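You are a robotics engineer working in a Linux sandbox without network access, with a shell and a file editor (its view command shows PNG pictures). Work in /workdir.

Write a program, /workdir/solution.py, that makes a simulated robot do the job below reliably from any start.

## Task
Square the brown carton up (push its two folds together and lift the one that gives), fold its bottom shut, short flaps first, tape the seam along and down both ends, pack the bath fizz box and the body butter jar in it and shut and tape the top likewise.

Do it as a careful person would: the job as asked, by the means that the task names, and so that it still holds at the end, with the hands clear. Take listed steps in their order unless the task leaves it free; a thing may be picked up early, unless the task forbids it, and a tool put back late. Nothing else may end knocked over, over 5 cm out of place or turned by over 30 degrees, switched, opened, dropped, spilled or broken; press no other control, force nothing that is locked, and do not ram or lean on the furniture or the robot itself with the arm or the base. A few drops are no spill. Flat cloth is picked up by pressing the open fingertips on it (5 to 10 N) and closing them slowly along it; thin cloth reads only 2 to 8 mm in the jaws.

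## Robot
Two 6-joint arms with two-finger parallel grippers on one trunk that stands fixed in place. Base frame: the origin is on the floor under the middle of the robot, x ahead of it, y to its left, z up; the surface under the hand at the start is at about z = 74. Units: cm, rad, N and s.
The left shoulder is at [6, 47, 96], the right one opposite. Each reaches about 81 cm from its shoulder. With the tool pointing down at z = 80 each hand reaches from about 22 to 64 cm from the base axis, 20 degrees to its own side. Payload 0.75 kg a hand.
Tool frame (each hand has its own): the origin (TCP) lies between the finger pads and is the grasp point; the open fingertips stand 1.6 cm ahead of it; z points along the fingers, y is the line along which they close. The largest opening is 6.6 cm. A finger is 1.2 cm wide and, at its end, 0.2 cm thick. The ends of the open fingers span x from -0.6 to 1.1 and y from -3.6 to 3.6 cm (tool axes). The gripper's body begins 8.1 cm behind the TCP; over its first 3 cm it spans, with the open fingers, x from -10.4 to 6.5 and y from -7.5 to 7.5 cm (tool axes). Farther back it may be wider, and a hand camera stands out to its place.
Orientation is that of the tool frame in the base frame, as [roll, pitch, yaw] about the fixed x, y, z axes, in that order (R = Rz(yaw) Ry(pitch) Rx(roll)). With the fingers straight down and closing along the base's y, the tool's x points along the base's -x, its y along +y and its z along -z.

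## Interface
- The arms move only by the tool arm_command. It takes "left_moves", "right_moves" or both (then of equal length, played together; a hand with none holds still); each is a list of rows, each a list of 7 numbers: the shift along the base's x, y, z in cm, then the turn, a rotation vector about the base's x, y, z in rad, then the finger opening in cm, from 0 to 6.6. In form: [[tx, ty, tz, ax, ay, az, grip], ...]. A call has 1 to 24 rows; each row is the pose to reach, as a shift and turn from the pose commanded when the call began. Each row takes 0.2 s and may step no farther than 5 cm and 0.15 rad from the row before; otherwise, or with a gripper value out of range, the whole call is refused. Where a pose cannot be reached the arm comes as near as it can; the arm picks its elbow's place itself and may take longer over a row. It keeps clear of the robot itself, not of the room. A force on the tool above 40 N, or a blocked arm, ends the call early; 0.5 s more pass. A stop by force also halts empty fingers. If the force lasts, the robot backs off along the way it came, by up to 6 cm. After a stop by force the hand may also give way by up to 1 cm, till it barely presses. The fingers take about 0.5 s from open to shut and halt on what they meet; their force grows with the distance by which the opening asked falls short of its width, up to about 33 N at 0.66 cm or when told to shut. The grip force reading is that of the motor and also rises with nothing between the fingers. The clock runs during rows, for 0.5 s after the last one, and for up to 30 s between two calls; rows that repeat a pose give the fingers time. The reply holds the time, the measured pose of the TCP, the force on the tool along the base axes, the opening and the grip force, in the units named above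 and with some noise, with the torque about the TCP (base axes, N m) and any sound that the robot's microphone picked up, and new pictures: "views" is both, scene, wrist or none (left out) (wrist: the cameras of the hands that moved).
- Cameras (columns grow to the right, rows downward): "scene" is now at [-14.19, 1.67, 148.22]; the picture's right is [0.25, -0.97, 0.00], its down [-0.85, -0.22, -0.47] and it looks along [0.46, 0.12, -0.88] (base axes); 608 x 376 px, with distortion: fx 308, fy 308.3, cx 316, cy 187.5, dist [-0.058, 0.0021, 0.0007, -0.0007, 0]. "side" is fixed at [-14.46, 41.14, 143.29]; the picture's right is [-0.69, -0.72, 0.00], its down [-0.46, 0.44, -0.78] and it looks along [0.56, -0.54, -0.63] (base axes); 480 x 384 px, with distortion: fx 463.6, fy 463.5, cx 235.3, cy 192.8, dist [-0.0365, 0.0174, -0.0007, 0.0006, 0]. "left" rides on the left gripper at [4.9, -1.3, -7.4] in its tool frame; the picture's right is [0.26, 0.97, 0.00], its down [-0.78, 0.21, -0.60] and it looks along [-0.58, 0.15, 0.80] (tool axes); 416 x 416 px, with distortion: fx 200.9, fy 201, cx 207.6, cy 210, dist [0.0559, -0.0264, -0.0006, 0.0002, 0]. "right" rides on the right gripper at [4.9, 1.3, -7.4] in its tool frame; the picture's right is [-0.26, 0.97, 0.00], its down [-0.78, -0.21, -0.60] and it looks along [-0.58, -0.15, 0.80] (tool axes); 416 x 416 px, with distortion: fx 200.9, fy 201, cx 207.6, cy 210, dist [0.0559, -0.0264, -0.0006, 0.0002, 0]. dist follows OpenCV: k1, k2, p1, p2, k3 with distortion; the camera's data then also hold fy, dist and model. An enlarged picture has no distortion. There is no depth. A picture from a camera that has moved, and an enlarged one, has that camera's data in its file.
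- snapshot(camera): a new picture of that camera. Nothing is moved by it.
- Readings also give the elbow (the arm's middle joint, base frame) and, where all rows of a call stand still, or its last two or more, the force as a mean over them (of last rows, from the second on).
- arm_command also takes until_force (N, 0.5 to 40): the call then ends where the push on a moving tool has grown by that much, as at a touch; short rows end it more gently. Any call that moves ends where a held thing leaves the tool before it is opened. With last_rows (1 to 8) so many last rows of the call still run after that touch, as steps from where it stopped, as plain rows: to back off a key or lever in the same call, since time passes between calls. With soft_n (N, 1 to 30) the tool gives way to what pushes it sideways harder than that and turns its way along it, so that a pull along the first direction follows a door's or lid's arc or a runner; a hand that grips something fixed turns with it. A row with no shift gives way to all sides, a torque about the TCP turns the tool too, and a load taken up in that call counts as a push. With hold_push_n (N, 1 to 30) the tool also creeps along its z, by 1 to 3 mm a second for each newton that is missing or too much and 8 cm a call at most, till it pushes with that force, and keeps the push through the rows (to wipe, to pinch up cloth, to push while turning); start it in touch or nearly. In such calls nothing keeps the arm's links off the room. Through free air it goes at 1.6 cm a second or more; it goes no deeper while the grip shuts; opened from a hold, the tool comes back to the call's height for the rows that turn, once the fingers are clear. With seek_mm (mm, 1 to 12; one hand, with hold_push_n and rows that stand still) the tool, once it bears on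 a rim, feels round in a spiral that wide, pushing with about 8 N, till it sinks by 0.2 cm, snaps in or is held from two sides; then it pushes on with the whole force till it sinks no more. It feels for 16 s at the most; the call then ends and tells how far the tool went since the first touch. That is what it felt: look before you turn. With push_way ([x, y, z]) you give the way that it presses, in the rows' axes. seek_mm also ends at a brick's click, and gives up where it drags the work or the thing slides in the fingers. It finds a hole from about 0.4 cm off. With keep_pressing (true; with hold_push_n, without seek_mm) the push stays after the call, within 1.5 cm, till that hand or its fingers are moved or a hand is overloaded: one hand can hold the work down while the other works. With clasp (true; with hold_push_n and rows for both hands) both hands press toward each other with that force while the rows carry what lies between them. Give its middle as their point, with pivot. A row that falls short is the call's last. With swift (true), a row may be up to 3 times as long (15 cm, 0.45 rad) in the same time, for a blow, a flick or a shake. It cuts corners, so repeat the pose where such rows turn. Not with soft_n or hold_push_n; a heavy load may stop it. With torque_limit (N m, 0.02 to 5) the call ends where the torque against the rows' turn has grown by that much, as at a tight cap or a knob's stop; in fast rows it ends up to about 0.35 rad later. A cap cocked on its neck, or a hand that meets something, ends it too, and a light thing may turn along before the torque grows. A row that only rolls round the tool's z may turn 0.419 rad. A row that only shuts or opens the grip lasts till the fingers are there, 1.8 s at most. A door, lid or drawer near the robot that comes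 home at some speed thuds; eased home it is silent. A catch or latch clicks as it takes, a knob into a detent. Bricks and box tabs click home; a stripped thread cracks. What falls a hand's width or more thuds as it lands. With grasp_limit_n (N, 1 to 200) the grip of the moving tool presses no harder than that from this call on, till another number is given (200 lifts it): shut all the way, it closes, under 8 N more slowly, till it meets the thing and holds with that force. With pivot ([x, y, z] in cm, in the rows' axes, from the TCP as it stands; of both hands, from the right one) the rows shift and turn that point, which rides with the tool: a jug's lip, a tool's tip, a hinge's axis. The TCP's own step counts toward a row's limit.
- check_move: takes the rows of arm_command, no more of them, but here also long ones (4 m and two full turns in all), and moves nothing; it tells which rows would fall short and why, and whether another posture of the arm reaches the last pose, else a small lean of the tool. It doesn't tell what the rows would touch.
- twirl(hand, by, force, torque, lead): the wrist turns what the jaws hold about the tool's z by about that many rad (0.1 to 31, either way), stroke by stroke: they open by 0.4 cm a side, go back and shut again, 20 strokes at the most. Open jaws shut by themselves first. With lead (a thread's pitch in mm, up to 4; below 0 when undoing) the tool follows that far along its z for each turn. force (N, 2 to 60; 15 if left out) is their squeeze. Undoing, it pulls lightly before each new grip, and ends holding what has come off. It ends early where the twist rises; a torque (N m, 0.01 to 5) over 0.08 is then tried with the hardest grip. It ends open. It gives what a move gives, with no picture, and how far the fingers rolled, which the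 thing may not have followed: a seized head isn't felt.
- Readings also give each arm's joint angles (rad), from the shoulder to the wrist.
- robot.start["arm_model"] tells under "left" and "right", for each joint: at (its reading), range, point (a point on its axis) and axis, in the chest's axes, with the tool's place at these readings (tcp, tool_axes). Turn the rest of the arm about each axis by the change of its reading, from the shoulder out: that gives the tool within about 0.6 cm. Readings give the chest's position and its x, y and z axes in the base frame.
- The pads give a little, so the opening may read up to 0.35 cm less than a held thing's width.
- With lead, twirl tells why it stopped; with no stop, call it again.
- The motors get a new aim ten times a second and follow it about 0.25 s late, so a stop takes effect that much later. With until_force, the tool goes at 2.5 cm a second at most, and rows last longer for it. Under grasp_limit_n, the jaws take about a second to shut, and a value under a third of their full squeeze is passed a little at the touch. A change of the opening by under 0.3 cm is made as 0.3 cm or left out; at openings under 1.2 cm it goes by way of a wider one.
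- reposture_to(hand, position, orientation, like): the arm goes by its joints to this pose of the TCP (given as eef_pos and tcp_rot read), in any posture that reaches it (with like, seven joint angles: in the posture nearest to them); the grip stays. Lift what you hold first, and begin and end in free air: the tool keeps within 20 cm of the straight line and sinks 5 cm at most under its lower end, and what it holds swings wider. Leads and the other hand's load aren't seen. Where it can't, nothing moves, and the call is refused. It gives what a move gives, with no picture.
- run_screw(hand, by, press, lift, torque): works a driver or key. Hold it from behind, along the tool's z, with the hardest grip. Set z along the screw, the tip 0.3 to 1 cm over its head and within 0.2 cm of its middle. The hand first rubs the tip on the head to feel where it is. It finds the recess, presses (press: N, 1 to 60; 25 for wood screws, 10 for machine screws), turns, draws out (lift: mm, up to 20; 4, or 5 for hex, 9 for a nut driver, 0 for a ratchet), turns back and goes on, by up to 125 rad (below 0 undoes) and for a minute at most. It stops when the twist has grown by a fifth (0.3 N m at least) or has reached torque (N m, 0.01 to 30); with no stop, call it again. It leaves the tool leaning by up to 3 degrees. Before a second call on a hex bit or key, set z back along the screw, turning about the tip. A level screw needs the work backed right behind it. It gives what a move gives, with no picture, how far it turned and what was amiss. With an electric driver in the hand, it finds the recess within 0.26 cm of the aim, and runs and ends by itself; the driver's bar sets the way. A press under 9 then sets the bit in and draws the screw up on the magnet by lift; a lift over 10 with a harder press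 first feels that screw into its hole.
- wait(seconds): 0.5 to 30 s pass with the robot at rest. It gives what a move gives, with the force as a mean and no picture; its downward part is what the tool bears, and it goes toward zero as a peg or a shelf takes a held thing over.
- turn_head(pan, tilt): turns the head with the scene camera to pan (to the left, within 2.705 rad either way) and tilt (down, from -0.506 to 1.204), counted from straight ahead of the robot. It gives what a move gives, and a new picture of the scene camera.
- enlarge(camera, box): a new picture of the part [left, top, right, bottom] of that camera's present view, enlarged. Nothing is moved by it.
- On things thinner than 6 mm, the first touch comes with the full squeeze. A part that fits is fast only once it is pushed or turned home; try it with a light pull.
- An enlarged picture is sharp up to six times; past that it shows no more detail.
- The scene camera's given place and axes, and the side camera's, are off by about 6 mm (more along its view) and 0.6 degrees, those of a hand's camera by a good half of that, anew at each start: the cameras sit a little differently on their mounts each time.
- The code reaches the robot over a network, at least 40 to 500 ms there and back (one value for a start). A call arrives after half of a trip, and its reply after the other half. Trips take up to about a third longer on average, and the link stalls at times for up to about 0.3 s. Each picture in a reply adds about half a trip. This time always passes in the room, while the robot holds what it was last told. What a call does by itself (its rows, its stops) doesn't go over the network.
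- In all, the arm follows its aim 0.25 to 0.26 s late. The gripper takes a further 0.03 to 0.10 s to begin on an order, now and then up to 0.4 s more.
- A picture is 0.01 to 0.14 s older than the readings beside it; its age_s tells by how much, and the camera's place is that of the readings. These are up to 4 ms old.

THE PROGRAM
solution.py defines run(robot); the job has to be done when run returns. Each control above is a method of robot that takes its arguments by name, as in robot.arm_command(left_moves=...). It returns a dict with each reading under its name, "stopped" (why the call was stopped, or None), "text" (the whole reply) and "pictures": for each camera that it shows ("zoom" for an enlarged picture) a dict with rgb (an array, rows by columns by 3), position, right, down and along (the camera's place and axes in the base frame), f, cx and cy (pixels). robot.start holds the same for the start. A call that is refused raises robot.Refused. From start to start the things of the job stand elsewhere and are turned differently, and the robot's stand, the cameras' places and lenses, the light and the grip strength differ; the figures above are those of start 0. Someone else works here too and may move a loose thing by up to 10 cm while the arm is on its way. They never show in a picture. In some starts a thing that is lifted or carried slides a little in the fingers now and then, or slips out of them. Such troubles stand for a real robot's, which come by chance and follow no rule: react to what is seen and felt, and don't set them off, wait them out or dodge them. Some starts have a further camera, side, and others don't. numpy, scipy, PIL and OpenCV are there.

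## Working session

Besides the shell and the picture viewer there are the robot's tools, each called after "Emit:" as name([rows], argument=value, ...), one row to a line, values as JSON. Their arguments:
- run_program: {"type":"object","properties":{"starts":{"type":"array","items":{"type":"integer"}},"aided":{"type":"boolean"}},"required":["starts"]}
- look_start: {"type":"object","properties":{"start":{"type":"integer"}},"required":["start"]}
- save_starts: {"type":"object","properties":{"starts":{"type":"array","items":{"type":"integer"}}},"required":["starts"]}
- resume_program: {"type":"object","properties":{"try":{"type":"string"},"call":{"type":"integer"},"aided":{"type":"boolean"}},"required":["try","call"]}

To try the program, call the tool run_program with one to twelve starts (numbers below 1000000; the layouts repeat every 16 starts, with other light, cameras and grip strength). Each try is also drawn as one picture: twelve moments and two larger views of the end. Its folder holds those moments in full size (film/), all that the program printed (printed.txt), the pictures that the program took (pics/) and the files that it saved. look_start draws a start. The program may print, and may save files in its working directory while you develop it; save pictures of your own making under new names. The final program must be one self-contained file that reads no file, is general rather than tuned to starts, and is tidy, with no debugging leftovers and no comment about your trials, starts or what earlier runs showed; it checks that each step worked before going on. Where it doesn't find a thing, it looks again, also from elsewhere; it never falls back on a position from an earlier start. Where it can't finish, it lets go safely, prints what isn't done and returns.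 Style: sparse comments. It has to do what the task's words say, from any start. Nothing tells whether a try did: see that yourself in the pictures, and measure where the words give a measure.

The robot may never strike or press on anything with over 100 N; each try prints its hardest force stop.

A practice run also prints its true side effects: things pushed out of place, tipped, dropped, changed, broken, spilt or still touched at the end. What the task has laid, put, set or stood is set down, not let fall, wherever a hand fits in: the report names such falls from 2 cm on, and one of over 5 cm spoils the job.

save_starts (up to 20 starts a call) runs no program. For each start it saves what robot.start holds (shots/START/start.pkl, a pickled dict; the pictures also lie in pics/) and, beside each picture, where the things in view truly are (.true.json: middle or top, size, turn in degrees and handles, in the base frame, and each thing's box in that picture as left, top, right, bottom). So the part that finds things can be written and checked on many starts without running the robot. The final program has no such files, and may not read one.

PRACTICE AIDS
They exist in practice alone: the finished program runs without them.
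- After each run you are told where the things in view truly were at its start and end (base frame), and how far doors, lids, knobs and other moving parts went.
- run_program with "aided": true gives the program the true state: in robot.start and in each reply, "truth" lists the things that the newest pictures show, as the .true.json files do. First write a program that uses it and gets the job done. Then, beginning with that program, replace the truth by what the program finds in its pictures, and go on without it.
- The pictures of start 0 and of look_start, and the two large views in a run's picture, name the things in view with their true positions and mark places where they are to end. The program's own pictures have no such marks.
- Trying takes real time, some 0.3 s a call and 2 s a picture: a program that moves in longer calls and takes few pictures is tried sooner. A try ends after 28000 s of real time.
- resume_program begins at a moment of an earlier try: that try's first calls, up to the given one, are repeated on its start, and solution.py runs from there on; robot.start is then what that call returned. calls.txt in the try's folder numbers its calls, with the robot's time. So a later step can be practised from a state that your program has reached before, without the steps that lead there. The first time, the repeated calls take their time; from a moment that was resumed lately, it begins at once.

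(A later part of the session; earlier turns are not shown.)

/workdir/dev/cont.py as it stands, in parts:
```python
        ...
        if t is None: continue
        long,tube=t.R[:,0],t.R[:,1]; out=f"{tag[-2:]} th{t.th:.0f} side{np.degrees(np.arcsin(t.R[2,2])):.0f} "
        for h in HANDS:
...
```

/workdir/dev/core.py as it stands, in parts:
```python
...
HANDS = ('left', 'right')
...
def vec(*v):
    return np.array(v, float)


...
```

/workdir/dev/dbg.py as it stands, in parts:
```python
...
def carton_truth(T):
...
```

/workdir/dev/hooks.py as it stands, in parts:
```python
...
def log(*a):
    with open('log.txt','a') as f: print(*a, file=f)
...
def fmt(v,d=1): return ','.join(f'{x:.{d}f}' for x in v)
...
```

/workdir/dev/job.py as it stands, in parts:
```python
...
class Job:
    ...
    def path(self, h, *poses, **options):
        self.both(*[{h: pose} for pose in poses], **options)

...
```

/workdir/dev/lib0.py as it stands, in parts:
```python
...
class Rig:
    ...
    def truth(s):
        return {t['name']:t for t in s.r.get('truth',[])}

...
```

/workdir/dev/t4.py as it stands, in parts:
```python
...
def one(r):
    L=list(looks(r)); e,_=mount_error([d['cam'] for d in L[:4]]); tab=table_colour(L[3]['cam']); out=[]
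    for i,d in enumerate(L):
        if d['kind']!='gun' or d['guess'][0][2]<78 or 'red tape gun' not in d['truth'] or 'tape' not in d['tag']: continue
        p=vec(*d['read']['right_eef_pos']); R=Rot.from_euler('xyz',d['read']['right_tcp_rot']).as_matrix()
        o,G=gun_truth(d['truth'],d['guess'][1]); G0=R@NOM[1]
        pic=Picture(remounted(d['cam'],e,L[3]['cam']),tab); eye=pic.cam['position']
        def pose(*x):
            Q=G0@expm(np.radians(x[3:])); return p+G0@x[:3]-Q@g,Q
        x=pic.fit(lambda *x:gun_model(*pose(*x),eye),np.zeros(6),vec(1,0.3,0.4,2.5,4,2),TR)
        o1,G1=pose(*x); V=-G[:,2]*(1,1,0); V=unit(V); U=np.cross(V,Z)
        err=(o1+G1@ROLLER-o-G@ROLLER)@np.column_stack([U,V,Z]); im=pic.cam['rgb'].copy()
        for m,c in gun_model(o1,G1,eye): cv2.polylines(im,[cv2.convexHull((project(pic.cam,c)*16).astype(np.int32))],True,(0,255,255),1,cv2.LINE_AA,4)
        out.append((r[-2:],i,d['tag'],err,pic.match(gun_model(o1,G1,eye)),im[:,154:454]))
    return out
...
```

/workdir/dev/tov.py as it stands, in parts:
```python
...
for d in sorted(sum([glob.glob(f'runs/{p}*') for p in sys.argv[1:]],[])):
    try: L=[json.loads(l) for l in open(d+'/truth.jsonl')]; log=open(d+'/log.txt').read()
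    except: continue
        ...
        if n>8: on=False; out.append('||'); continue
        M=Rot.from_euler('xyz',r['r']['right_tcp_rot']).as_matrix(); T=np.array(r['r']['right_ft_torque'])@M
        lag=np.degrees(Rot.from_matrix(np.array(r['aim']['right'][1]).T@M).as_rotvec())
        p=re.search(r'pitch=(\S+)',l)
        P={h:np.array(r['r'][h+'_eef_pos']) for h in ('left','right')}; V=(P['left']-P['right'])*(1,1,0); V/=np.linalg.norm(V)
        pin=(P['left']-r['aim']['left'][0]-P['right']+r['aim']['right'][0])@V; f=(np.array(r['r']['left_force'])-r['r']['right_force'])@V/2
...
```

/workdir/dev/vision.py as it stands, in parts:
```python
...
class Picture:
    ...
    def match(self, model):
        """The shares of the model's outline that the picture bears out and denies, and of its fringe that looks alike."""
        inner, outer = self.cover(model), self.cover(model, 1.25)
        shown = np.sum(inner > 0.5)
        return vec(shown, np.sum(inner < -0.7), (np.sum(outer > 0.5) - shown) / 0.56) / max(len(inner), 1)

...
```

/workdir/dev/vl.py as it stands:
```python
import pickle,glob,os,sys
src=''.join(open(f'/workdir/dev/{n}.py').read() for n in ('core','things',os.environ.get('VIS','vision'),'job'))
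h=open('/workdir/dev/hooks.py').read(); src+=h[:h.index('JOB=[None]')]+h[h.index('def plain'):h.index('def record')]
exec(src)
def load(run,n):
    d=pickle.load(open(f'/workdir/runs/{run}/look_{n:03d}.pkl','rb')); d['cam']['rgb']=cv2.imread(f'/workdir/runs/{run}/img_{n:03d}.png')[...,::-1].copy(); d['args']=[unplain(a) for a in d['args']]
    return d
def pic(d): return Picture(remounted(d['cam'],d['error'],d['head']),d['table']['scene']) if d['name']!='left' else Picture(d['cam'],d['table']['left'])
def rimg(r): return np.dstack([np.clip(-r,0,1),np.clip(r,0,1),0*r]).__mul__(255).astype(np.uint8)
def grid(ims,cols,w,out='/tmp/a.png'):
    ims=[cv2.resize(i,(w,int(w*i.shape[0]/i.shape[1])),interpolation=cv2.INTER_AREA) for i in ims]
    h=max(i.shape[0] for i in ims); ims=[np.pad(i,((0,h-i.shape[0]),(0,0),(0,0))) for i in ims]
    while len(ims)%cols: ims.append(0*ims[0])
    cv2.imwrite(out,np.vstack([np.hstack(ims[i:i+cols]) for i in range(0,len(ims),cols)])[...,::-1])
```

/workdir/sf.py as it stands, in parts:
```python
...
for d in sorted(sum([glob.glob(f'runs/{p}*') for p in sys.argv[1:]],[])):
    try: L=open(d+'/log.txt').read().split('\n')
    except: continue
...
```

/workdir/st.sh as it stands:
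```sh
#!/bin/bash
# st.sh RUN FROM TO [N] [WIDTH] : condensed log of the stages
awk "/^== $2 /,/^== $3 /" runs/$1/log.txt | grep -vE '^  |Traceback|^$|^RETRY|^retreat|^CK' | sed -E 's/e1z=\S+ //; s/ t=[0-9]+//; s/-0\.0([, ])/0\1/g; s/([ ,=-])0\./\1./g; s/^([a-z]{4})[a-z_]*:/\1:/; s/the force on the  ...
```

```bash
cd /workdir && ./st.sh 081_start45 7 8 75 165 | cut -c1-165; python3 dev/tov.py 075 079 081 2>&1 | tail -22
```

```text
== 7 turn_over
SEE carton turn_over:9 33,-4,1,0,90,90,90,90 err -.1,-.3,-.3,-2.6 F-0,-0,0,0
SEE stance turn_over:9 33,-4,1,0,90,90,90,90 err -.1,-.3,-.3,-2.6 F-0,-0,0,0
SEE taped turn_over:9 True err 
roll:23 c=32.9,-3.9 y1 th=87 F[90 90 90 90] | l 16.8,19.5,17.8 e=.1,.1,-.2 F=0,-2,5 | r 17.9,-51.8,11.9 e=.0,.0,0 F=2,1,5 
roll:23 c=32.9,-3.9 y1 th=87 F[90 90 90 90] | l -.1,15.1,8.8 e=-.1,.2,-.3 F=-0,-2,3 | r -.7,-15.4,8.9 e=-.5,-.1,-.2 F=1,1,4 
SEE carton roll_over:24 33,-4,1,0,90,90,90,90 err -.1,-.3,-.2,-2.6 F-0,-0,0,0
roll:25 c=32.9,-3.9 y1 th=87 F[90 90 90 90] | l .0,11.3,-4.9 e=.1,-.1,0 F=-6,6,5 | r -.1,-11.7,-4.9 e=.0,.1,.0 F=-7,-4,7 
roll:26 c=32.9,-3.9 y1 th=87 F[90 90 90 90] | l .0,11.3,-5.1 e=.1,-.1,-.2 F=3,-2,-2 | r -.1,-11.7,-5.0 e=.0,.1,-.1 F=-1,1,4 
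roll:27 c=32.9,-3.9 y1 th=87 F[90 90 90 90] | l 0,8.9,-4.8 e=.0,-.1,.1 F=-4,7,4 | r .1,-9.4,-5.1 e=.2,.1,-.2 F=-8,-4,6 
sque:3 c=32.9,-3.9 y1 th=87 F[90 90 90 90] | l .0,8.1,-4.8 e=.1,-.2,.1 F=-7,7,4 | r .0,-8.6,-5.1 e=.1,.1,-.2 F=-7,-4,5 
sque:3 c=32.9,-4.0 y1 th=87 F[90 90 90 90] | l .1,8.1,-4.8 e=.1,-.1,.1 F=-6,7,4 | r -.1,-8.3,-5.1 e=.1,.1,-.2 F=-7,-5,5 
sque:3 c=32.9,-4.2 y1 th=87 F[90 90 90 90] | l .0,8.1,-4.9 e=.0,-.2,.0 F=-6,7,5 | r .0,-7.9,-5.1 e=.2,0,-.2 F=-7,-4,6 
sque:3 c=32.9,-4.4 y2 th=87 F[90 90 90 90] | l .0,8.1,-4.9 e=.0,-.1,.0 F=-5,9,3 | r .0,-7.6,-5.1 e=.2,0,-.2 F=-7,-5,6 
sque:3 c=32.9,-4.5 y2 th=87 F[90 90 90 90] | l .1,8.1,-4.9 e=.1,0,.0 F=-6,8,4 | r -.1,-7.4,-5.1 e=.1,-.1,-.2 F=-6,-7,6 
sque:3 c=33.0,-4.5 y2 th=87 F[90 90 90 90] | l .0,8.1,-5.1 e=.1,.2,-.2 F=-6,13,4 | r 0,-7.3,-5.1 e=.2,-.3,-.2 F=-8,-10,7 
sque:3 c=33.1,-4.4 y2 th=87 F[90 90 90 90] | l .2,8.1,-5.4 e=.3,.4,-.4 F=-8,18,3 | r 0,-7.4,-5.1 e=.3,-.5,-.2 F=-8,-15,7 
sque:3 c=33.2,-4.4 y2 th=87 F[90 90 90 90] | l .2,8.0,-5.6 e=.5,.6,-.7 F=-9,21,4 | r 0,-7.4,-5.1 e=.5,-.6,-.2 F=-8,-19,9 
sque:3 c=33.3,-4.4 y2 th=87 F[90 90 90 90] | l .2,8.0,-5.7 e=.6,.8,-.7 F=-9,23,4 | r 0,-7.4,-5.0 e=.6,-.8,-.1 F=-7,-22,8 
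roll:32 c=33.4,-4.6,87.6 y-1 th=87 F[90 90 90 90] pitch=-80 | l -.1,8.2,-2.9 e=.6,.7,-.9 F=0,13,-10 | r .0,-6.9,-2.1 e=.4,-.5,-.2 F=8,-8,-8 
roll:36 c=33.7,-4.9,93.2 y-1 th=87 F[90 90 90 90] pitch=-59 | l .7,8.0,1.8 e=.5,.6,-.5 F=-3,8,-9 | r .3,-6.7,2.3 e=.5,-.5,-.1 F=8,-4,-6 
roll:36 c=36.1,-5.3,95.7 y-175 th=87 pitch=-31 | l 36.8,2.7,93.1 e=.5,.5,-.3 F=-10,12,1 | r 35.6,-11.8,93.1 e=.5,-.5,-.3 F=9,-4,-10 
roll:36 c=39.1,-5.8,96.1 y176 th=87 | l 38.9,2.5,92.9 e=.6,.5,-.3 F=-9,12,2 | r 36.6,-12.0,92.7 e=.3,-.4,-.5 F=8,-4,-12 
roll:36 c=35.6,-4.6,86.5 y-14 th=87 | l 39.8,2.3,92.7 e=.9,.7,-.2 F=-9,14,2 | r 36.3,-12.3,92.3 e=.2,-.5,-.6 F=8,-4,-10 
roll:36 c=34.8,-5.0,85.1 y-21 th=87 | l 39.4,2.0,88.5 e=1.3,.9,-.3 F=-5,15,3 | r 35.0,-12.7,88.8 e=.4,-.5,.0 F=-1,-9,8 
roll:36 c=34.5,-5.0,84.9 y-22 th=87 | l 39.1,1.9,82.1 e=1.3,1.1,-.4 F=-6,18,2 | r 33.8,-12.7,83.0 e=.4,-.2,.4 F=-9,-11,10 
roll:39 c=34.5,-5.0,84.9 y-22 th=87 | l 39.0,1.9,81.4 e=1.2,1.1,-.5 F=-1,14,3 | r 33.8,-12.8,82.3 e=.4,-.3,.3 F=-10,-14,13 
roll:50 c=34.3,-5.3,84.9 y-22 th=87 | l 39.0,4.8,82.1 e=.0,.0,.1 F=10,-9,-6 | r 32.0,-16.6,82.0 e=0,0,0 F=6,5,-10 
roll:51 c=34.3,-5.3,84.9 y-22 th=87 | l 40.3,8.6,95.7 e=.1,.1,.2 F=-1,-1,-5 | r 31.0,-20.4,95.5 e=.2,-.1,0 F=-1,-0,-8 
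roll:52 c=34.3,-5.3,84.9 y-22 th=87 | l 51.4,2.9,112.3 e=-.2,.0,.1 F=12,-8,0 | r 44.7,-26.4,98.9 e=-.1,-.1,.1 F=2,-2,-6 
roll:52 c=34.3,-5.3,84.9 y-22 th=87 | l 28.0,20.0,105.9 e=0,0,.5 F=6,-7,2 | r 28.0,-28.6,105.8 e=.0,0,.3 F=1,0,-8 
SEE carton turn_over:14 41,-8,-22,0,90,90,90,90 err 6.9,-3.0,-.3,-2.6 F90,90,90,90 WRONG ROLL
SEE stance turn_over:14 41,-8,-22,0,90,90,90,90 err 6.9,-3.0,-.3,-2.6 F90,90,90,90 WRONG ROLL
Trouble: the carton does not stand top up
SEE carton turn_over:9 41,-8,-22,0,90,90,90,90 err 6.9,-3.0,-.3,-2.6 F90,90,90,90 WRONG ROLL
SEE stance turn_over:9 41,-8,-22,0,90,90,90,90 err 6.9,-3.0,-.3,-2.6 F90,90,90,90 WRONG ROLL
roll:23 c=34.3,-5.3,84.9 y-22 th=87 | l 58.1,9.7,113.9 e=.2,.0,-.3 F=-9,8,-2 | r 45.4,-31.0,98.3 e=0,-.1,-.1 F=1,2,5 
roll:23 c=34.3,-5.3,84.9 y-22 th=87 | l 46.0,6.0,98.7 e=.1,0,-.2 F=-9,4,0 | r 34.2,-21.5,98.9 e=-.4,.3,.0 F=1,2,6 
SEE carton roll_over:24 41,-8,-22,0,90,90,90,90 err 6.9,-3.0,-.3,-2.6 F90,90,90,90 WRONG ROLL
roll:25 c=34.3,-5.3,84.9 y-22 th=87 | l 44.5,2.8,84.6 e=0,0,-.2 F=-11,8,4 | r 36.1,-18.6,85.2 e=.1,0,.3 F=-3,-3,8 
roll:26 c=34.3,-5.3,84.9 y-22 th=87 | l 44.7,2.7,84.8 e=.1,-.1,-.1 F=-14,8,4 | r 36.0,-18.5,84.7 e=0,.1,-.2 F=4,0,2 
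roll:27 c=34.3,-5.3,84.9 y-22 th=87 | l 43.8,.5,84.8 e=.0,-.1,0 F=-12,8,4 | r 36.9,-16.3,84.5 e=.0,.1,-.3 F=-5,-3,1 
sque:3 c=34.3,-5.3,84.9 y-22 th=87 | l 43.4,-.2,84.8 e=0,-.1,-.1 F=-12,10,4 | r 37.2,-15.6,84.6 e=.1,.1,-.2 F=-5,-4,3 
sque:3 c=34.3,-5.3,84.9 y-22 th=87 | l 43.3,-.4,84.8 e=0,-.1,0 F=-11,8,5 | r 37.3,-15.4,84.5 e=.1,.1,-.3 F=-5,-4,3 
sque:3 c=34.3,-5.5,84.9 y-22 th=87 | l 43.3,-.5,84.8 e=0,-.1,-.1 F=-12,9,4 | r 37.4,-15.2,84.6 e=.1,.1,-.3 F=-6,-4,4 
sque:3 c=34.2,-5.7,84.9 y-23 th=87 | l 43.3,-.8,84.8 e=.1,-.2,-.1 F=-13,10,4 | r 37.4,-15.0,84.5 e=.0,.1,-.3 F=-5,-4,4 
sque:3 c=34.2,-5.8,84.9 y-23 th=87 | l 43.2,-1.0,84.7 e=.1,-.2,-.1 F=-12,10,4 | r 37.5,-14.9,84.5 e=.0,.1,-.4 F=-5,-5,3 
sque:3 c=33.4,-6.0,84.9 y-18 th=87 | l 43.2,-1.1,84.7 e=.1,-.1,-.2 F=-11,9,4 | r 37.5,-14.7,84.5 e=.0,.0,-.4 F=-5,-5,3 
sque:3 c=32.5,-6.4,84.9 y-12 th=87 | l 43.2,-1.2,84.8 e=.2,.0,-.1 F=-13,10,4 | r 37.7,-14.6,84.5 e=.1,0,-.3 F=-5,-5,4 
sque:3 c=32.2,-6.6,85.1 y-10 th=87 | l 43.2,-1.3,84.7 e=.3,.1,-.2 F=-11,11,3 | r 37.7,-14.4,84.5 e=.1,.0,-.3 F=-5,-6,4 
sque:3 c=31.8,-6.9,85.4 y-8 th=87 | l 43.2,-1.4,84.7 e=.4,.1,-.1 F=-12,12,4 | r 37.8,-14.2,84.5 e=.1,.0,-.3 F=-6,-6,5 
sque:3 c=31.5,-7.3,85.7 y-6 th=87 | l 43.1,-1.6,84.7 e=.4,.2,-.1 F=-11,12,4 | r 37.9,-14.1,84.5 e=.1,-.1,-.4 F=-6,-6,6 
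sque:3 c=31.4,-7.4 y-4 th=87 | l 43.1,-1.7,84.8 e=.4,.2,-.1 F=-11,12,4 | r 37.9,-14.0,84.5 e=.0,-.1,-.3 F=-6,-8,6 
sque:3 c=31.2,-7.6,86.0 y-2 th=87 | l 43.1,-1.9,84.8 e=.5,.2,-.1 F=-11,12,4 | r 38.0,-13.7,84.5 e=.1,-.1,-.3 F=-6,-8,7 
sque:3 c=31.0,-7.8,86.2 y-1 th=87 | l 43.1,-2.0,84.7 e=.6,.3,-.1 F=-8,12,3 | r 38.1,-13.6,84.5 e=.1,-.1,-.3 F=-6,-8,6 
sque:3 c=29.6,-7.3,85.0 y17 th=87 pitch=2 | l 42.4,-2.7,84.7 e=0,-.2,-.1 F=-12,9,5 | r 38.1,-13.2,84.6 e=.0,.1,-.2 F=-5,-4,5 
sque:3 c=30.0,-7.2,84.8 y19 th=87 | l 42.3,-2.9,84.7 e=-.1,-.3,-.1 F=-12,10,4 | r 38.2,-12.9,84.7 e=0,.2,-.2 F=-6,-6,6 
sque:3 c=30.0,-7.2,84.8 y19 th=87 | l 42.3,-3.0,84.8 e=0,-.2,-.1 F=-12,10,3 | r 38.2,-12.8,84.7 e=0,.2,-.2 F=-5,-5,6 
sque:3 c=30.0,-7.2,84.8 y19 th=87 | l 42.2,-3.3,84.7 e=0,-.2,-.1 F=-12,10,5 | r 38.4,-12.6,84.7 e=.1,.1,-.2 F=-5,-5,6 
Trouble: the carton is not between the hands
SEE carton turn_over:9 37,-5,14,0,90,90,90,90 err 7.0,1.8,-4.7,-2.6 F90,90,90,90 WRONG ROLL
SEE stance turn_over:9 37,-5,14,0,90,90,90,90 err 7.0,1.8,-4.7,-2.6 F90,90,90,90 WRONG ROLL
roll:23 c=30.0,-7.2,84.8 y19 th=87 | l 44.5,14.9,103.7 e=-.1,.2,.5 F=7,-8,1 | r 53.9,-30.5,105.5 e=-.2,0,-.1 F=0,2,4 
roll:23 c=30.0,-7.2,84.8 y19 th=87 | l 32.2,9.1,98.6 e=-.1,.1,-.2 F=5,-6,-2 | r 39.5,-20.1,98.6 e=-.2,-.1,-.2 F=-2,1,3 
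SEE carton roll_over:24 37,-5,15,0,90,90,90,90 err 7.0,1.8,-4.5,-2.6 F90,90,90,90 WRONG ROLL
roll:25 c=30.0,-7.2,84.8 y19 th=87 | l 33.2,5.5,85.2 e=.0,-.2,.3 F=-4,5,5 | r 39.1,-16.6,84.8 e=.2,.0,0 F=-9,-3,6 
roll:26 c=30.0,-7.2,84.8 y19 th=87 | l 33.1,5.6,84.7 e=0,-.1,-.2 F=2,-2,4 | r 38.8,-16.6,84.7 e=-.1,.1,-.2 F=4,1,-1 
roll:27 c=30.0,-7.2,84.8 y19 th=87 | l 33.8,3.5,84.6 e=.1,.1,-.3 F=-6,7,4 | r 38.2,-14.3,84.6 e=-.1,.0,-.2 F=-3,-1,2 
sque:3 c=30.0,-7.2,84.8 y19 th=87 | l 34.2,2.7,84.6 e=.2,.0,-.3 F=-6,7,4 | r 38.1,-13.5,84.6 e=-.1,.1,-.2 F=-4,-3,4 
sque:3 c=30.0,-7.2,84.8 y19 th=87 | l 34.2,2.5,84.5 e=.2,.0,-.4 F=-4,7,4 | r 38.0,-13.3,84.6 e=-.1,.1,-.2 F=-5,-3,4 
sque:3 c=30.1,-7.2,84.8 y19 th=87 | l 34.3,2.4,84.5 e=.3,.1,-.3 F=-6,7,4 | r 38.1,-13.1,84.7 e=.0,.1,-.2 F=-8,-3,6 
sque:3 c=30.1,-7.3,84.9 y18 th=87 | l 34.3,2.2,84.5 e=.2,.1,-.4 F=-5,8,4 | r 38.0,-13.0,84.7 e=.1,.0,-.2 F=-8,-4,6 
sque:3 c=30.2,-7.5,84.8 y17 th=87 | l 34.4,2.0,84.4 e=.2,.1,-.4 F=-6,8,4 | r 38.0,-12.7,84.8 e=.0,.1,-.1 F=-9,-4,6 
sque:3 c=30.3,-7.6,84.8 y17 th=87 | l 34.3,1.8,84.4 e=.1,.1,-.4 F=-6,8,5 | r 37.9,-12.5,84.7 e=.0,.1,-.1 F=-9,-3,6 
sque:3 c=30.0,-8.2,84.9 y21 th=87 | l 34.4,1.7,84.4 e=.2,.1,-.5 F=-5,9,5 | r 38.0,-12.4,84.7 e=.2,.0,-.1 F=-8,-5,7 
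075_start23 s:1.4/20 .:1.4/9 -60:1.3/7 -30:1.3/9 .:1.3/10 30:1.3/8 60:1.2/13 .:1.1/11 ||
075_start31 s:1.3/20 -84:1.3/8 -60:1.1/8 -30:1.1/10 .:1.1/10 30:1.1/6 60:1.1/12 .:1.2/11 ||
075_start33 s:1.6/22 -82:1.5/9 -59:1.5/10 -30:1.7/12 .:1.7/13 30:1.6/13 59:1.6/15 .:1.0/14 ||
075_start34 s:1.7/20 -82:1.6/11 -60:1.6/13 -31:1.6/17 .:1.3/14 27:1.1/9 56:1.0/13 80:0.8/9 ||
079_start35 s:1.4/21 -85:1.3/7 -60:1.3/11 -30:1.4/9 .:1.4/9 30:1.2/5 60:1.0/6 .:1.3/13 ||
079_start36 s:1.5/24 -85:1.4/13 -59:1.3/8 -29:1.0/9 .:0.9/7 30:1.0/5 60:1.2/9 .:1.6/13 ||
079_start37 s:1.5/23 -79:1.3/9 -58:1.2/5 -30:1.1/7 .:1.1/6 31:1.2/7 65:1.4/9 87:1.3/11 ||
079_start39 s:1.7/22 .:1.7/9 -60:1.6/13 -30:1.6/10 .:1.6/9 30:1.6/7 60:1.6/11 .:1.5/13 ||
079_start40 s:1.7/21 -78:1.3/6 -57:1.1/9 -29:1.1/12 .:1.2/10 52:1.4/5 67:1.5/11 .:1.0/15 ||
079_start41 s:1.5/20 -86:1.5/10 -60:1.4/9 -30:1.3/8 .:1.2/8 31:1.1/6 60:1.3/8 87:1.4/12 ||
079_start42 s:1.6/22 -85:1.6/11 -60:1.6/8 -30:1.5/10 .:1.4/8 30:1.3/7 59:1.4/8 88:1.4/13 ||
081_start38 s:1.3/23 -80:1.1/8 -59:1.1/10 -30:1.2/10 .:1.3/9 29:1.3/7 58:1.3/10 .:0.7/9 ||
081_start40 s:1.6/21 -78:1.3/6 -57:1.0/8 -29:1.0/11 .:1.2/8 52:1.3/6 67:1.5/11 .:1.1/13 ||
081_start43 s:1.9/24 -83:1.8/10 -59:1.6/14 -30:1.7/15 .:1.7/11 30:1.7/9 60:1.8/14 .:1.5/12 ||
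081_start45 s:1.6/22 -80:1.3/10 -59:1.0/6 -31:0.9/8 .:1.0/6 .:1.3/6 .:1.6/11 .:1.6/14 || s:-0.3/6 .:0.2/-5 .:0.1/-4 .:-0.2/3 .:-0.2/-1 .:-0.0/4 s:-0.1/6
081_start46 s:1.8/22 -80:1.6/7 -59:1.4/11 -30:1.3/12 .:1.3/9 30:1.4/7 59:1.5/11 .:1.4/13 ||
081_start47 s:1.3/20 -84:1.3/8 -60:1.1/9 -30:1.1/7 .:1.0/6 30:1.0/5 60:1.1/10 .:1.2/11 ||
```

```bash
cd /workdir && cat > dev/tov2.py <<'E'
import sys; sys.path.insert(0,'/workdir/dev')
from vl import *
for d in sorted(sum([glob.glob(f'/workdir/runs/{p}*') for p in sys.argv[1:]],[])):
    L=open(d+'/log.txt').read(); m=re.search(r'CK 6 (\S+)',L)
    t0=float(m.group(1)) if m else 0
    if '== 7' not in L: continue
    out=d.split('/')[-1].replace('start','')
    for l in open(d+'/truth.jsonl'):
        r=json.loads(l)
        if r['t']<t0 or not re.match(r'roll_over:3[2-7]',r['tag']): 
            if r['t']>t0 and r['tag'].startswith('roll_over:5'): break
            continue
        t=carton_truth({x['name']:x for x in r['truth']})
        if t is None: continue
        R=t.R.copy()
        if R[1,2]<0: R[:,2]*=-1; R[:,0]*=-1
        s=''
        for h in HANDS:
            Q=Rot.from_euler('xyz',r['r'][h+'_tcp_rot']).as_matrix(); p=(vec(*r['r'][h+'_eef_pos'])+1.6*Q[:,2]-t.c)@R
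            s+=f'{p[0]:.1f},{p[1]:.1f} '
        out+=' | '+s+f'{np.degrees(np.arcsin(Q[:,1]@R[:,2])):.0f}'
    print(out.replace('-0.0','0').replace('0.0','0').replace('-0.','-.').replace(',0.',',.').replace(' 0.',' .')+f' th{t.th:.0f}')
E
python3 dev/tov2.py 075 079 081
```

```text
075_23 | .2,1.8 .2,1.3 -0 | -.5,1.9 0,1.1 0 | -1.0,1.9 -.2,1.1 0 | -1.2,2.4 -.5,1.1 1 | -1.5,1.9 -.7,1.4 1 | -1.2,3.6 -.6,3.5 1 | -1.3,3.6 -1.0,2.8 1 th90
075_31 | .7,.2 .3,1.0 -0 | 1.3,.9 .6,.8 -1 | 1.0,.9 .7,.6 -2 | .6,.9 .8,.2 -2 | .1,.8 .5,-.1 -1 | -.6,3.8 -.2,3.9 0 | -.8,3.7 -.4,3.2 0 th88
075_33 | 1.0,-.9 -.1,.6 -1 | -.3,-.7 -.5,.3 0 | -2.0,0 -1.1,.2 1 | -2.8,1.4 -1.6,.5 2 | -3.5,2.2 -2.0,.9 2 | -2.2,5.0 -1.2,3.8 1 | -2.2,5.0 -1.2,3.1 2 th89
075_34 | .5,-.6 -.2,-.4 -3 | -.5,-.6 -.9,-1.5 -2 | -2.2,-.4 -2.1,-2.0 0 | -4.2,.2 -3.5,-1.9 2 | -6.2,1.3 -4.6,-1.1 4 | -6.5,1.5 -5.4,.2 0 | -6.3,3.1 -5.9,3.0 1 | -6.2,2.5 -5.9,2.7 2 | -6.3,1.8 -5.9,2.7 3 th88
079_35 | .3,1.9 .2,1.0 1 | -.4,1.9 0,1.2 1 | .1,1.5 -.1,1.4 1 | -.6,1.6 -.1,1.6 1 | -.1,1.5 0,1.9 1 | -.1,1.0 .2,1.9 -0 | .8,3.5 1.3,3.8 -0 th87
079_36 | -.3,.3 -.1,1.3 3 | 0,1.0 .1,2.4 2 | 1.4,1.1 .8,3.1 1 | 2.3,1.4 1.7,3.4 -1 | 3.1,1.7 2.6,3.2 -2 | 3.6,2.0 3.3,2.7 -3 | 1.7,3.8 2.0,3.7 -1 th88
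079_37 | .6,-1.3 .3,1.1 4 | .5,-.2 .4,2.2 2 | 1.8,.6 1.1,3.0 1 | 2.5,1.6 2.1,3.4 -1 | 3.6,2.6 3.2,3.2 -2 | 4.6,4.1 4.4,3.9 -3 | 4.1,4.5 4.7,3.0 -3 th87
079_39 | .8,.9 .3,1.0 -1 | .1,1.3 .1,.8 -0 | -.4,1.4 0,.6 0 | -.8,1.3 -.3,.6 1 | -1.4,1.9 -.6,.7 1 | -1.5,1.4 -.7,.9 1 | -.7,3.6 .2,3.8 2 th87
079_40 | .6,-1.5 .1,1.4 4 | .6,-.8 .3,2.7 3 | 1.8,.6 1.2,3.6 2 | 2.7,2.2 2.4,4.1 -0 | 6.7,5.4 6.9,5.0 -1 | 5.4,4.6 5.0,4.1 -3 | 3.9,5.3 3.9,3.6 -3 th88
079_41 | .3,.2 .3,1.2 3 | .7,1.1 .4,2.0 2 | 1.4,1.7 1.0,2.6 1 | 1.9,1.9 1.7,2.9 -0 | 2.6,2.2 2.5,2.7 -2 | 3.1,2.4 3.1,2.1 -2 | 2.6,3.7 2.7,3.4 -2 th87
079_42 | .3,.3 0,1.2 -0 | .3,1.2 .1,1.0 -1 | -.2,1.7 0,.8 -1 | -.7,1.9 -.1,.7 -0 | -1.0,2.5 -.3,.6 -0 | -1.4,2.2 -.5,.6 0 | -1.3,4.0 -.5,3.1 1 th87
081_38 | 1.7,-1.2 .2,1.1 -2 | 1.2,-1.5 .2,.2 -2 | .8,-1.3 -.2,-.5 -2 | -.7,-.8 -.9,-.9 -1 | -2.2,.4 -1.7,-.9 0 | -4.0,1.4 -2.3,-.5 1 | -3.7,3.7 -3.0,4.0 2 th89
081_40 | 0,-1.5 0,1.5 4 | .8,-.6 .2,2.8 3 | 1.7,.7 1.1,3.8 2 | 2.8,2.5 2.3,4.2 -0 | 6.2,5.7 6.8,5.3 0 | 5.0,4.7 4.8,4.4 -2 | 4.3,5.3 4.4,3.5 -3 th90
081_43 | 1.5,-.7 .2,1.2 1 | 1.3,0 .5,1.2 -0 | 1.8,.5 .7,1.1 -1 | .7,.7 .8,.9 -2 | .6,1.2 .8,.6 -2 | .1,1.6 .7,.4 -1 | .5,3.5 .7,3.8 -1 th91
081_45 | -.1,-.8 0,1.2 4 | 1.4,-.3 .9,1.9 1 | 2.7,.2 1.9,2.2 -1 | 3.8,.9 2.9,2.1 -3 | 5.7,2.3 6.2,2.5 -5 | 3.5,1.8 3.6,2.9 -4 | -2.3,1.6 -2.2,2.2 -4 th87
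081_46 | 1.0,-1.1 .3,1.3 3 | 1.3,.2 .9,2.0 1 | 2.5,.6 1.7,2.3 -1 | 3.4,1.2 2.5,2.2 -2 | 3.1,1.3 3.2,1.6 -3 | 3.3,1.9 3.4,.9 -3 | 3.3,4.2 3.7,3.6 -2 th87
081_47 | .7,-.2 .1,1.2 0 | 1.1,.3 .5,1.2 -0 | 1.2,.9 .7,1.0 -1 | 1.1,1.0 .9,.7 -2 | .9,1.2 .9,.4 -2 | .4,1.2 .7,.1 -1 | .1,3.7 .5,3.8 0 th89
```

```bash
cd /workdir && cat > dev/tov3.py <<'E'
import sys; sys.path.insert(0,'/workdir/dev')
from vl import *
for d in sorted(sum([glob.glob(f'/workdir/runs/{p}*') for p in sys.argv[1:]],[])):
    L=open(d+'/log.txt').read(); m=re.search(r'CK 6 (\S+)',L)
    t0=float(m.group(1)) if m else 0
    if '== 7' not in L: continue
    out=d.split('/')[-1].replace('start',''); rs=[]; sq=None
    for l in open(d+'/truth.jsonl'):
        r=json.loads(l)
        if r['t']<t0: continue
        if r['tag'].startswith('squeeze'): sq=r
        if re.match(r'roll_over:3[2-7]',r['tag']): rs.append(r)
        if r['tag'].startswith('roll_over:5'): break
    for r in [sq]+rs[:6]:
        t=carton_truth({x['name']:x for x in r['truth']})
        R=t.R.copy()
        if R[1,2]<0: R[:,2]*=-1; R[:,0]*=-1
        Q=Rot.from_euler('xyz',r['r']['right_tcp_rot']).as_matrix()
        out+=f" | a{np.degrees(np.arcsin(Q[:,1]@R[:,2])):.0f} T{vec(*r['r']['right_ft_torque'])@Q[:,0]:.2f} t{np.degrees(np.arcsin(R[2,2])):.0f}"
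    p=(vec(*r['r']['right_eef_pos'])+1.6*Q[:,2]-t.c)@R
    print(out.replace('0.','.')+f' walk {p[0]:.1f}')
E
python3 dev/tov3.py 075 079 081; ls runs/081_start45/film | head -20
```

```text
075_23 | a-1 T.04 t0 | a-0 T-.38 t2 | a0 T-.19 t0 | a0 T-.07 t-2 | a1 T.33 t-5 | a1 T.22 t-1 | a1 T.38 t0 walk -0.6
075_31 | a0 T.45 t-0 | a-0 T-.37 t-3 | a-1 T-.36 t1 | a-2 T.12 t1 | a-2 T.09 t-1 | a-1 T.07 t-4 | a0 T.19 t-0 walk -0.2
075_33 | a-2 T.44 t-0 | a-1 T-.46 t-5 | a0 T-.52 t-1 | a1 T.02 t-3 | a2 T.14 t-6 | a2 T.10 t-6 | a1 T.01 t-0 walk -1.2
075_34 | a-5 T.42 t0 | a-3 T-.62 t-2 | a-2 T-.07 t2 | a0 T-.01 t-2 | a2 T.06 t-9 | a4 T.06 t-12 | a0 T.31 t-7 walk -5.4
079_35 | a1 T.20 t0 | a1 T.02 t5 | a1 T-.20 t3 | a1 T.13 t-1 | a1 T.34 t-3 | a1 T.22 t0 | a-0 T.11 t3 walk 0.2
079_36 | a-0 T.79 t-0 | a3 T.49 t-5 | a2 T-.02 t-6 | a1 T.33 t-3 | a-1 T.16 t3 | a-2 T.13 t6 | a-3 T-.12 t4 walk 3.3
079_37 | a-2 T.79 t0 | a4 T.39 t-11 | a2 T-.29 t-10 | a1 T-.28 t-3 | a-1 T.16 t3 | a-2 T-.00 t4 | a-3 T-.11 t-1 walk 4.4
079_39 | a-1 T-.11 t0 | a-1 T-.11 t1 | a-0 T-.39 t4 | a0 T.11 t1 | a1 T.22 t-2 | a1 T.30 t-6 | a1 T.16 t-3 walk -0.7
079_40 | a1 T.73 t-0 | a4 T.26 t-12 | a3 T-.26 t-13 | a2 T-.51 t-5 | a-0 T.05 t2 | a-1 T.01 t0 | a-3 T-.13 t-2 walk 5.0
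079_41 | a2 T.50 t0 | a3 T.24 t-4 | a2 T-.26 t-5 | a1 T-.38 t-2 | a-0 T.21 t1 | a-2 T.07 t3 | a-2 T.02 t1 walk 3.1
079_42 | a-1 T.18 t0 | a-0 T-.14 t-5 | a-1 T-.54 t0 | a-1 T-.46 t1 | a-0 T.20 t-2 | a-0 T.18 t-6 | a0 T.20 t-6 walk -0.5
081_38 | a-2 T.69 t-0 | a-2 T.11 t-10 | a-2 T-.49 t-5 | a-2 T-.59 t0 | a-1 T-.11 t-0 | a0 T-.06 t-5 | a1 T.03 t-9 walk -2.3
081_40 | a-1 T.72 t-0 | a4 T.29 t-12 | a3 T-.29 t-13 | a2 T-.39 t-5 | a-0 T.05 t2 | a0 T-.07 t1 | a-2 T-.10 t0 walk 4.8
081_43 | a1 T.53 t0 | a1 T.06 t-7 | a-0 T-.42 t-4 | a-1 T-.58 t0 | a-2 T.09 t0 | a-2 T-.01 t-2 | a-1 T-.04 t-6 walk 0.7
081_45 | a-2 T.73 t-1 | a4 T.29 t-10 | a1 T-.30 t-8 | a-1 T.10 t-1 | a-3 T.04 t4 | a-5 T-.13 t3 | a-4 T-.13 t-1 walk 3.6
081_46 | a2 T.79 t-0 | a3 T.22 t-10 | a1 T.07 t-7 | a-1 T-.43 t-2 | a-2 T.07 t3 | a-3 T-.08 t2 | a-3 T-.08 t-3 walk 3.4
081_47 | a0 T.33 t-0 | a0 T.05 t-6 | a-0 T-.42 t-3 | a-1 T-.48 t1 | a-2 T.12 t1 | a-2 T.04 t-1 | a-1 T.04 t-5 walk 0.7
00_0s.png
01_22s.png
02_52s.png
03_114s.png
04_158s.png
05_250s.png
06_343s.png
07_503s.png
08_590s.png
09_731s.png
10_855s.png
11_1003s.png
```

```bash
cd /workdir && cat > dev/tov4.py <<'E'
import sys; sys.path.insert(0,'/workdir/dev')
from vl import *
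for d in sorted(sum([glob.glob(f'/workdir/runs/{p}*') for p in sys.argv[1:]],[])):
    L=open(d+'/log.txt').read(); m=re.search(r'CK 6 (\S+)',L)
    t0=float(m.group(1)) if m else 0
    if '== 7' not in L: continue
    print(d.split('/')[-1]); rs=[]; sq=None
    for l in open(d+'/truth.jsonl'):
        r=json.loads(l)
        if r['t']<t0: continue
        if r['tag'].startswith('squeeze'): sq=r
        elif sq and re.match(r'roll_over:',r['tag']): rs.append(r)
        if len(rs)>int(os.environ.get('N',5)): break
    for r in [sq]+rs:
        t=carton_truth({x['name']:x for x in r['truth']})
        R=t.R.copy()
        if R[1,2]<0: R[:,2]*=-1; R[:,0]*=-1
        Q=Rot.from_euler('xyz',r['r']['right_tcp_rot']).as_matrix(); Ql=Rot.from_euler('xyz',r['r']['left_tcp_rot']).as_matrix()
        p=vec(*r['r']['right_eef_pos'])+1.6*Q[:,2]; pl=vec(*r['r']['left_eef_pos'])+1.6*Ql[:,2]
        print(' L',fmt((pl-t.c)@R),' R',fmt((p+3.3*Q[:,1]-t.c)@R),'/',fmt((p-3.3*Q[:,1]-t.c)@R),' zL',fmt(Ql[:,2]@R,2),'zR',fmt(Q[:,2]@R,2),'o',r['r']['right_opening'],f'err{t.err:.2f}')
E
python3 dev/tov4.py 081_start45 081_start40 075_start34
```

```text
075_start34
 L 0.7,2.3,8.4  R 3.2,2.0,-9.4 / -3.1,0.0,-8.8  zL -0.05,0.53,-0.85 zR 0.03,0.20,0.98 o 6.56 err0.16
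 L 1.6,-0.1,8.3  R 3.1,2.1,-9.3 / -3.2,0.0,-8.8  zL -0.08,0.64,-0.76 zR 0.07,0.06,1.00 o 6.56 err0.26
 L 0.5,-0.6,8.4  R 2.9,0.6,-9.1 / -3.4,-1.4,-8.7  zL 0.16,0.44,-0.88 zR 0.05,0.04,1.00 o 6.56 err0.24
 L -0.5,-0.6,8.6  R 2.2,-0.5,-8.7 / -4.1,-2.5,-8.5  zL 0.37,0.18,-0.91 zR 0.02,0.05,1.00 o 6.56 err0.26
 L -2.2,-0.4,8.6  R 1.1,-1.0,-8.2 / -5.2,-3.0,-8.2  zL 0.47,-0.10,-0.88 zR -0.02,0.04,1.00 o 6.56 err0.25
 L -4.2,0.2,8.5  R -0.4,-0.8,-8.0 / -6.6,-3.0,-8.3  zL 0.46,-0.35,-0.82 zR -0.04,-0.01,1.00 o 6.56 err0.27
 L -6.2,1.3,8.4  R -1.5,-0.0,-8.0 / -7.7,-2.2,-8.4  zL 0.33,-0.51,-0.79 zR -0.04,-0.07,1.00 o 6.56 err0.23
081_start40
 L 0.9,1.6,8.5  R 3.2,2.3,-8.1 / -3.0,0.3,-8.0  zL 0.02,0.51,-0.86 zR -0.05,0.20,0.98 o 6.6 err0.21
 L 0.0,-1.5,8.2  R 3.2,2.5,-7.5 / -3.1,0.5,-8.0  zL 0.02,0.69,-0.72 zR -0.08,0.00,1.00 o 6.57 err0.27
 L 0.8,-0.6,8.2  R 3.4,3.8,-7.2 / -2.9,1.9,-7.6  zL 0.21,0.61,-0.76 zR -0.01,-0.16,0.99 o 6.57 err0.27
 L 1.7,0.7,8.4  R 4.3,4.7,-7.0 / -2.1,2.8,-7.2  zL 0.35,0.42,-0.84 zR 0.04,-0.22,0.97 o 6.57 err0.25
 L 2.8,2.5,8.7  R 5.5,5.2,-7.3 / -0.8,3.3,-7.2  zL 0.41,0.09,-0.91 zR 0.06,-0.19,0.98 o 6.58 err0.26
 L 6.2,5.7,8.7  R 7.3,2.1,-7.5 / 6.2,8.6,-7.6  zL -0.24,-0.34,-0.91 zR -0.20,-0.03,0.98 o 6.58 err0.28
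 L 5.0,4.7,8.7  R 7.5,2.5,-7.9 / 2.1,6.3,-7.6  zL -0.22,-0.37,-0.90 zR -0.12,-0.24,0.96 o 6.57 err0.27
081_start45
 L 0.2,1.7,8.1  R 3.1,2.2,-7.5 / -3.2,0.2,-7.3  zL 0.00,0.52,-0.85 zR -0.02,0.19,0.98 o 6.56 err0.24
 L -0.1,-0.8,8.2  R 3.2,2.1,-6.6 / -3.1,0.2,-7.0  zL 0.04,0.66,-0.75 zR -0.08,0.03,1.00 o 6.56 err0.22
 L 1.4,-0.3,8.0  R 4.0,2.9,-6.5 / -2.3,0.9,-6.6  zL 0.20,0.53,-0.83 zR 0.00,-0.07,1.00 o 6.56 err0.23
 L 2.7,0.2,8.0  R 5.0,3.2,-6.5 / -1.3,1.2,-6.4  zL 0.31,0.35,-0.88 zR 0.07,-0.14,0.99 o 6.56 err0.25
 L 3.8,0.9,8.0  R 6.0,3.1,-6.8 / -0.3,1.0,-6.4  zL 0.36,0.06,-0.93 zR 0.11,-0.15,0.98 o 6.56 err0.27
 L 5.7,2.3,8.1  R 4.0,0.1,-7.2 / 8.5,4.9,-6.6  zL -0.38,0.06,-0.92 zR -0.19,0.07,0.98 o 6.56 err0.24
 L 3.5,1.8,8.1  R 2.9,-0.4,-7.4 / 4.3,6.1,-6.9  zL -0.45,0.12,-0.89 zR -0.23,-0.03,0.97 o 6.52 err0.25
```

```bash
cd /workdir && python3 - <<'E'
import glob,re
for d in sorted(glob.glob('runs/075*')+glob.glob('runs/079*')+glob.glob('runs/081*')):
    L=open(d+'/log.txt').read().split('\n'); n=0
    for i,l in enumerate(L):
        if l.startswith('fold_right_flap:4 '): n=1
        if n and l.startswith('SEE carton fold_right_flap'):
            n=0; p=L[i-1]; q=L[i-2]
            c=lambda s:[float(x) for x in re.search(r'c=(\S+),(\S+),\S+ y(\S+)',s).groups()]
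            a,b=c(p),c(q)
            print(d[5:8]+d[14:],re.search(r'F\[(.*?)\]',q).group(1).split()[2],'>',re.search(r'F\[(.*?)\]',p).group(1).split()[1],'seen',l.split()[3].split(',')[5],f'dy{a[1]-b[1]:.1f} w{a[2]-b[2]:.0f}',p[p.index(' e='):].replace('0.','.'))
E
```

```text
07523 90 > 25 seen 33 dy0.8 w3  e=.2,-.2,.6 F=-11,-15,2 o=.8/5 
07523 86 > 30 seen 33 dy0.3 w1  e=.2,-.3,.5 F=-12,-14,4 o=.9/7 
07531 86 > 28 seen 33 dy0.8 w2  e=.3,.1,.7 F=-1,-3,8 o=.8/5 
07531 86 > 33 seen 33 dy0.3 w1  e=.7,-.3,.7 F=-10,-15,5 o=.9/4 
07533 87 > 28 seen 33 dy0.7 w3  e=.0,-.1,.4 F=-11,-12,2 o=.9/4 
07533 86 > 33 seen 33 dy0.2 w2  e=-.1,.1,.3 F=-16,-15,4 o=1.1/6 
07534 88 > 22 seen 33 dy1.8 w8  e=-.0,.1,.6 F=-10,-12,4 o=.8/6 
07534 89 > 28 seen 33 dy1.2 w6  e=.3,-.2,.5 F=-12,-16,6 o=1.1/6 
07935 88 > 23 seen 33 dy0.7 w1  e=.0,-.2,.4 F=-7,-9,7 o=.8/6 
07935 87 > 27 seen 33 dy0.3 w0  e=-.1,.0,.8 F=-13,-14,6 o=.9/5 
07936 82 > 19 seen 33 dy0.8 w0  e=.2,-.1,.6 F=-10,-13,4 o=.6/6 
07936 84 > 16 seen 33 dy0.7 w1  e=.1,-.1,.5 F=-11,-13,4 o=.5/6 
07936 81 > 2 seen 33 dy2.1 w6  e=.4,-.2,.4 F=-12,-15,4 o=.6/4 
07937 84 > 22 seen 33 dy0.8 w-1  e=.2,-.1,.4 F=-10,-13,4 o=.8/5 
07937 86 > 16 seen 33 dy1.1 w2  e=.6,-.6,.6 F=-10,-17,7 o=.8/6 
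07938 83 > 22 seen 33 dy1.4 w4  e=.1,-.0,.6 F=-11,-14,4 o=.9/6 
07938 59 > 2 seen 33 dy2.5 w6  e=.1,-.1,.1 F=-11,-15,-1 o=.5/4 
07939 88 > 29 seen 33 dy0.5 w1  e=.1,.1,.7 F=-10,-13,6 o=1.0/7 
07939 87 > 32 seen 33 dy0.3 w3  e=.3,-.1,.5 F=-12,-14,7 o=1.1/5 
07939 87 > 33 seen 33 dy0.1 w0  e=.1,-.1,.7 F=-12,-14,7 o=1.2/7 
07940 90 > 24 seen 33 dy0.6 w-1  e=.2,.1,.6 F=-7,-10,7 o=.9/5 
07940 87 > 28 seen 33 dy0.3 w-1  e=.5,-.1,.9 F=-10,-14,8 o=.9/6 
07941 87 > 29 seen 33 dy0.5 w0  e=.4,.3,1.0 F=-6,-10,6 o=.9/5 
07941 92 > 33 seen 33 dy0.1 w-1  e=.7,-.4,.9 F=-9,-15,7 o=1.3/6 
07942 91 > 29 seen 33 dy0.5 w0  e=.3,.1,1.2 F=-8,-11,7 o=.9/8 
08138 94 > 39 seen 33 dy0.1 w0  e=.2,-.3,.3 F=-9,-16,1 o=1.2/6 
08138 97 > 38 seen 33 dy0.1 w0  e=.2,-.2,.3 F=-10,-14,4 o=1.2/4 
08140 106 > 24 seen 33 dy0.6 w-1  e=.3,-.2,.7 F=-8,-13,4 o=.7/6 
08140 6 > 3 seen 33 dy1.8 w5  e=.6,-.7,.8 F=-15,-23,8 o=.5/5 
08140 6 > 3 seen 33 dy1.8 w5  e=.6,-.6,.7 F=-10,-17,7 o=.5/4 
08140 6 > 3 seen 33 dy1.5 w5  e=.8,-.8,.9 F=-16,-21,8 o=.5/4 
08143 97 > 34 seen 33 dy0.8 w-1  e=.3,-.1,.4 F=-7,-13,3 o=1.1/5 
08143 98 > 36 seen 33 dy0.2 w-1  e=.4,-.5,.3 F=-8,-14,5 o=1.1/7 
08145 45 > 5 seen 33 dy2.5 w3  e=.5,-.6,-.1 F=-14,-19,-0 o=.4/4 
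08145 92 > 22 seen 33 dy1.1 w0  e=.5,-.2,.9 F=-8,-13,4 o=.8/6 
08146 99 > 30 seen 33 dy0.8 w-2  e=.6,-.1,.9 F=0,-5,9 o=.8/6 
08146 6 > 2 seen 33 dy2.3 w6  e=.6,-.6,.5 F=-14,-21,6 o=.5/4 
08146 6 > 2 seen 33 dy2.3 w5  e=.6,-1.0,.5 F=-15,-22,8 o=.5/4 
08147 99 > 33 seen 33 dy0.7 w0  e=.4,-.1,.4 F=-6,-11,4 o=1.0/5 
08147 5 > 3 seen 33 dy2.0 w6  e=.8,-1.2,.5 F=-12,-21,6 o=.6/5 
08147 6 > 3 seen 33 dy2.2 w8  e=.7,-.8,.2 F=-4,-12,6 o=.5/3 
08147 100 > 35 seen 33 dy0.2 w-1  e=.6,-.4,.5 F=-8,-12,6 o=1.0/7 
```

```bash
cd /workdir && python3 - <<'E'
import glob,re
R=[]
for d in sorted(glob.glob('runs/075*')+glob.glob('runs/079*')+glob.glob('runs/081*')):
    L=open(d+'/log.txt').read().split('\n'); n=0
    for i,l in enumerate(L):
        if l.startswith('== '): st=l.split()[1]
        if l.startswith('fold_short_flaps:8 '):
            c=lambda s:[float(x) for x in re.search(r'c=(\S+),(\S+),\S+ y(\S+)',s).groups()]
            a=float(re.search(r'F\[(.*?)\]',l).group(1).split()[2]); 
            if a>20: R.append((a,f"{d[5:8]}_{d[14:]} {st:>2} {a:.0f} dx{c(l)[0]-c(L[i-1])[0]:.1f} "+l[l.index('| r')+3:].replace('0.','.')))
for a,s in sorted(R)[:14]+sorted(R)[14::3]: print(s)
E
```

```text
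079_36  3 67 dx0.2  8.1,-.1,.5 e=.1,.6,2.0 F=2,2,18 
079_36  3 67 dx0.2  8.1,-.6,.5 e=.1,.6,2.0 F=2,3,19 
081_36  3 70 dx-1.3  1.1,.3,-.6 e=.3,.3,1.0 F=3,0,10 
075_23  3 72 dx0.2  8.6,.6,1.2 e=.3,.5,2.7 F=-1,-1,24 
079_39  3 72 dx0.2  8.5,.5,1.2 e=.2,.6,2.8 F=6,3,24 
075_34  3 75 dx-0.1  8.6,.4,1.7 e=-.0,.8,3.2 F=-4,-1,27 
079_38  3 75 dx0.6  8.6,-.4,1.3 e=.4,.6,2.9 F=5,2,23 
081_45  3 75 dx-0.5  9.2,.2,-1.0 e=-.0,.3,.6 F=6,2,10 
079_36 10 77 dx-0.7  9.5,.3,-.8 e=.0,.1,.7 F=-12,-10,8 
079_40 10 79 dx-0.1  8.8,.3,-1.1 e=-.0,.2,.5 F=-16,-11,7 
081_40  3 79 dx-0.2  8.5,.6,-1.1 e=.1,.3,.5 F=3,2,10 
079_40  3 80 dx-0.2  8.3,.4,-1.1 e=-.1,.2,.5 F=4,2,9 
079_36  3 81 dx-1.1  9.6,.1,-1.1 e=-.1,.3,.5 F=1,1,10 
081_45  3 83 dx0.2  8.4,-.2,-1.4 e=-.1,.1,.2 F=6,4,7 
081_46  3 83 dx-0.4  9.0,.2,-1.2 e=-.0,.2,.3 F=5,4,8 
081_43 10 89 dx-0.3  8.9,.4,-.9 e=-.0,.4,.6 F=5,3,6 
081_43  3 90 dx-0.3  9.0,.5,-.9 e=.1,.3,.7 F=4,3,7 
079_41  3 92 dx-0.2  8.6,.0,-1.6 e=-.3,.2,-.0 F=2,2,9 
079_35 10 96 dx-0.2  8.9,.2,-1.4 e=.1,.3,.2 F=-17,-10,5 
079_38  3 98 dx-0.8  9.5,.1,-.8 e=.0,.4,.8 F=4,5,8 
081_38  3 99 dx-0.7  9.8,.1,-.7 e=.3,.2,.8 F=8,4,8 
081_38 10 103 dx-0.7  9.3,.4,-1.2 e=.2,.2,.4 F=7,4,8 
```

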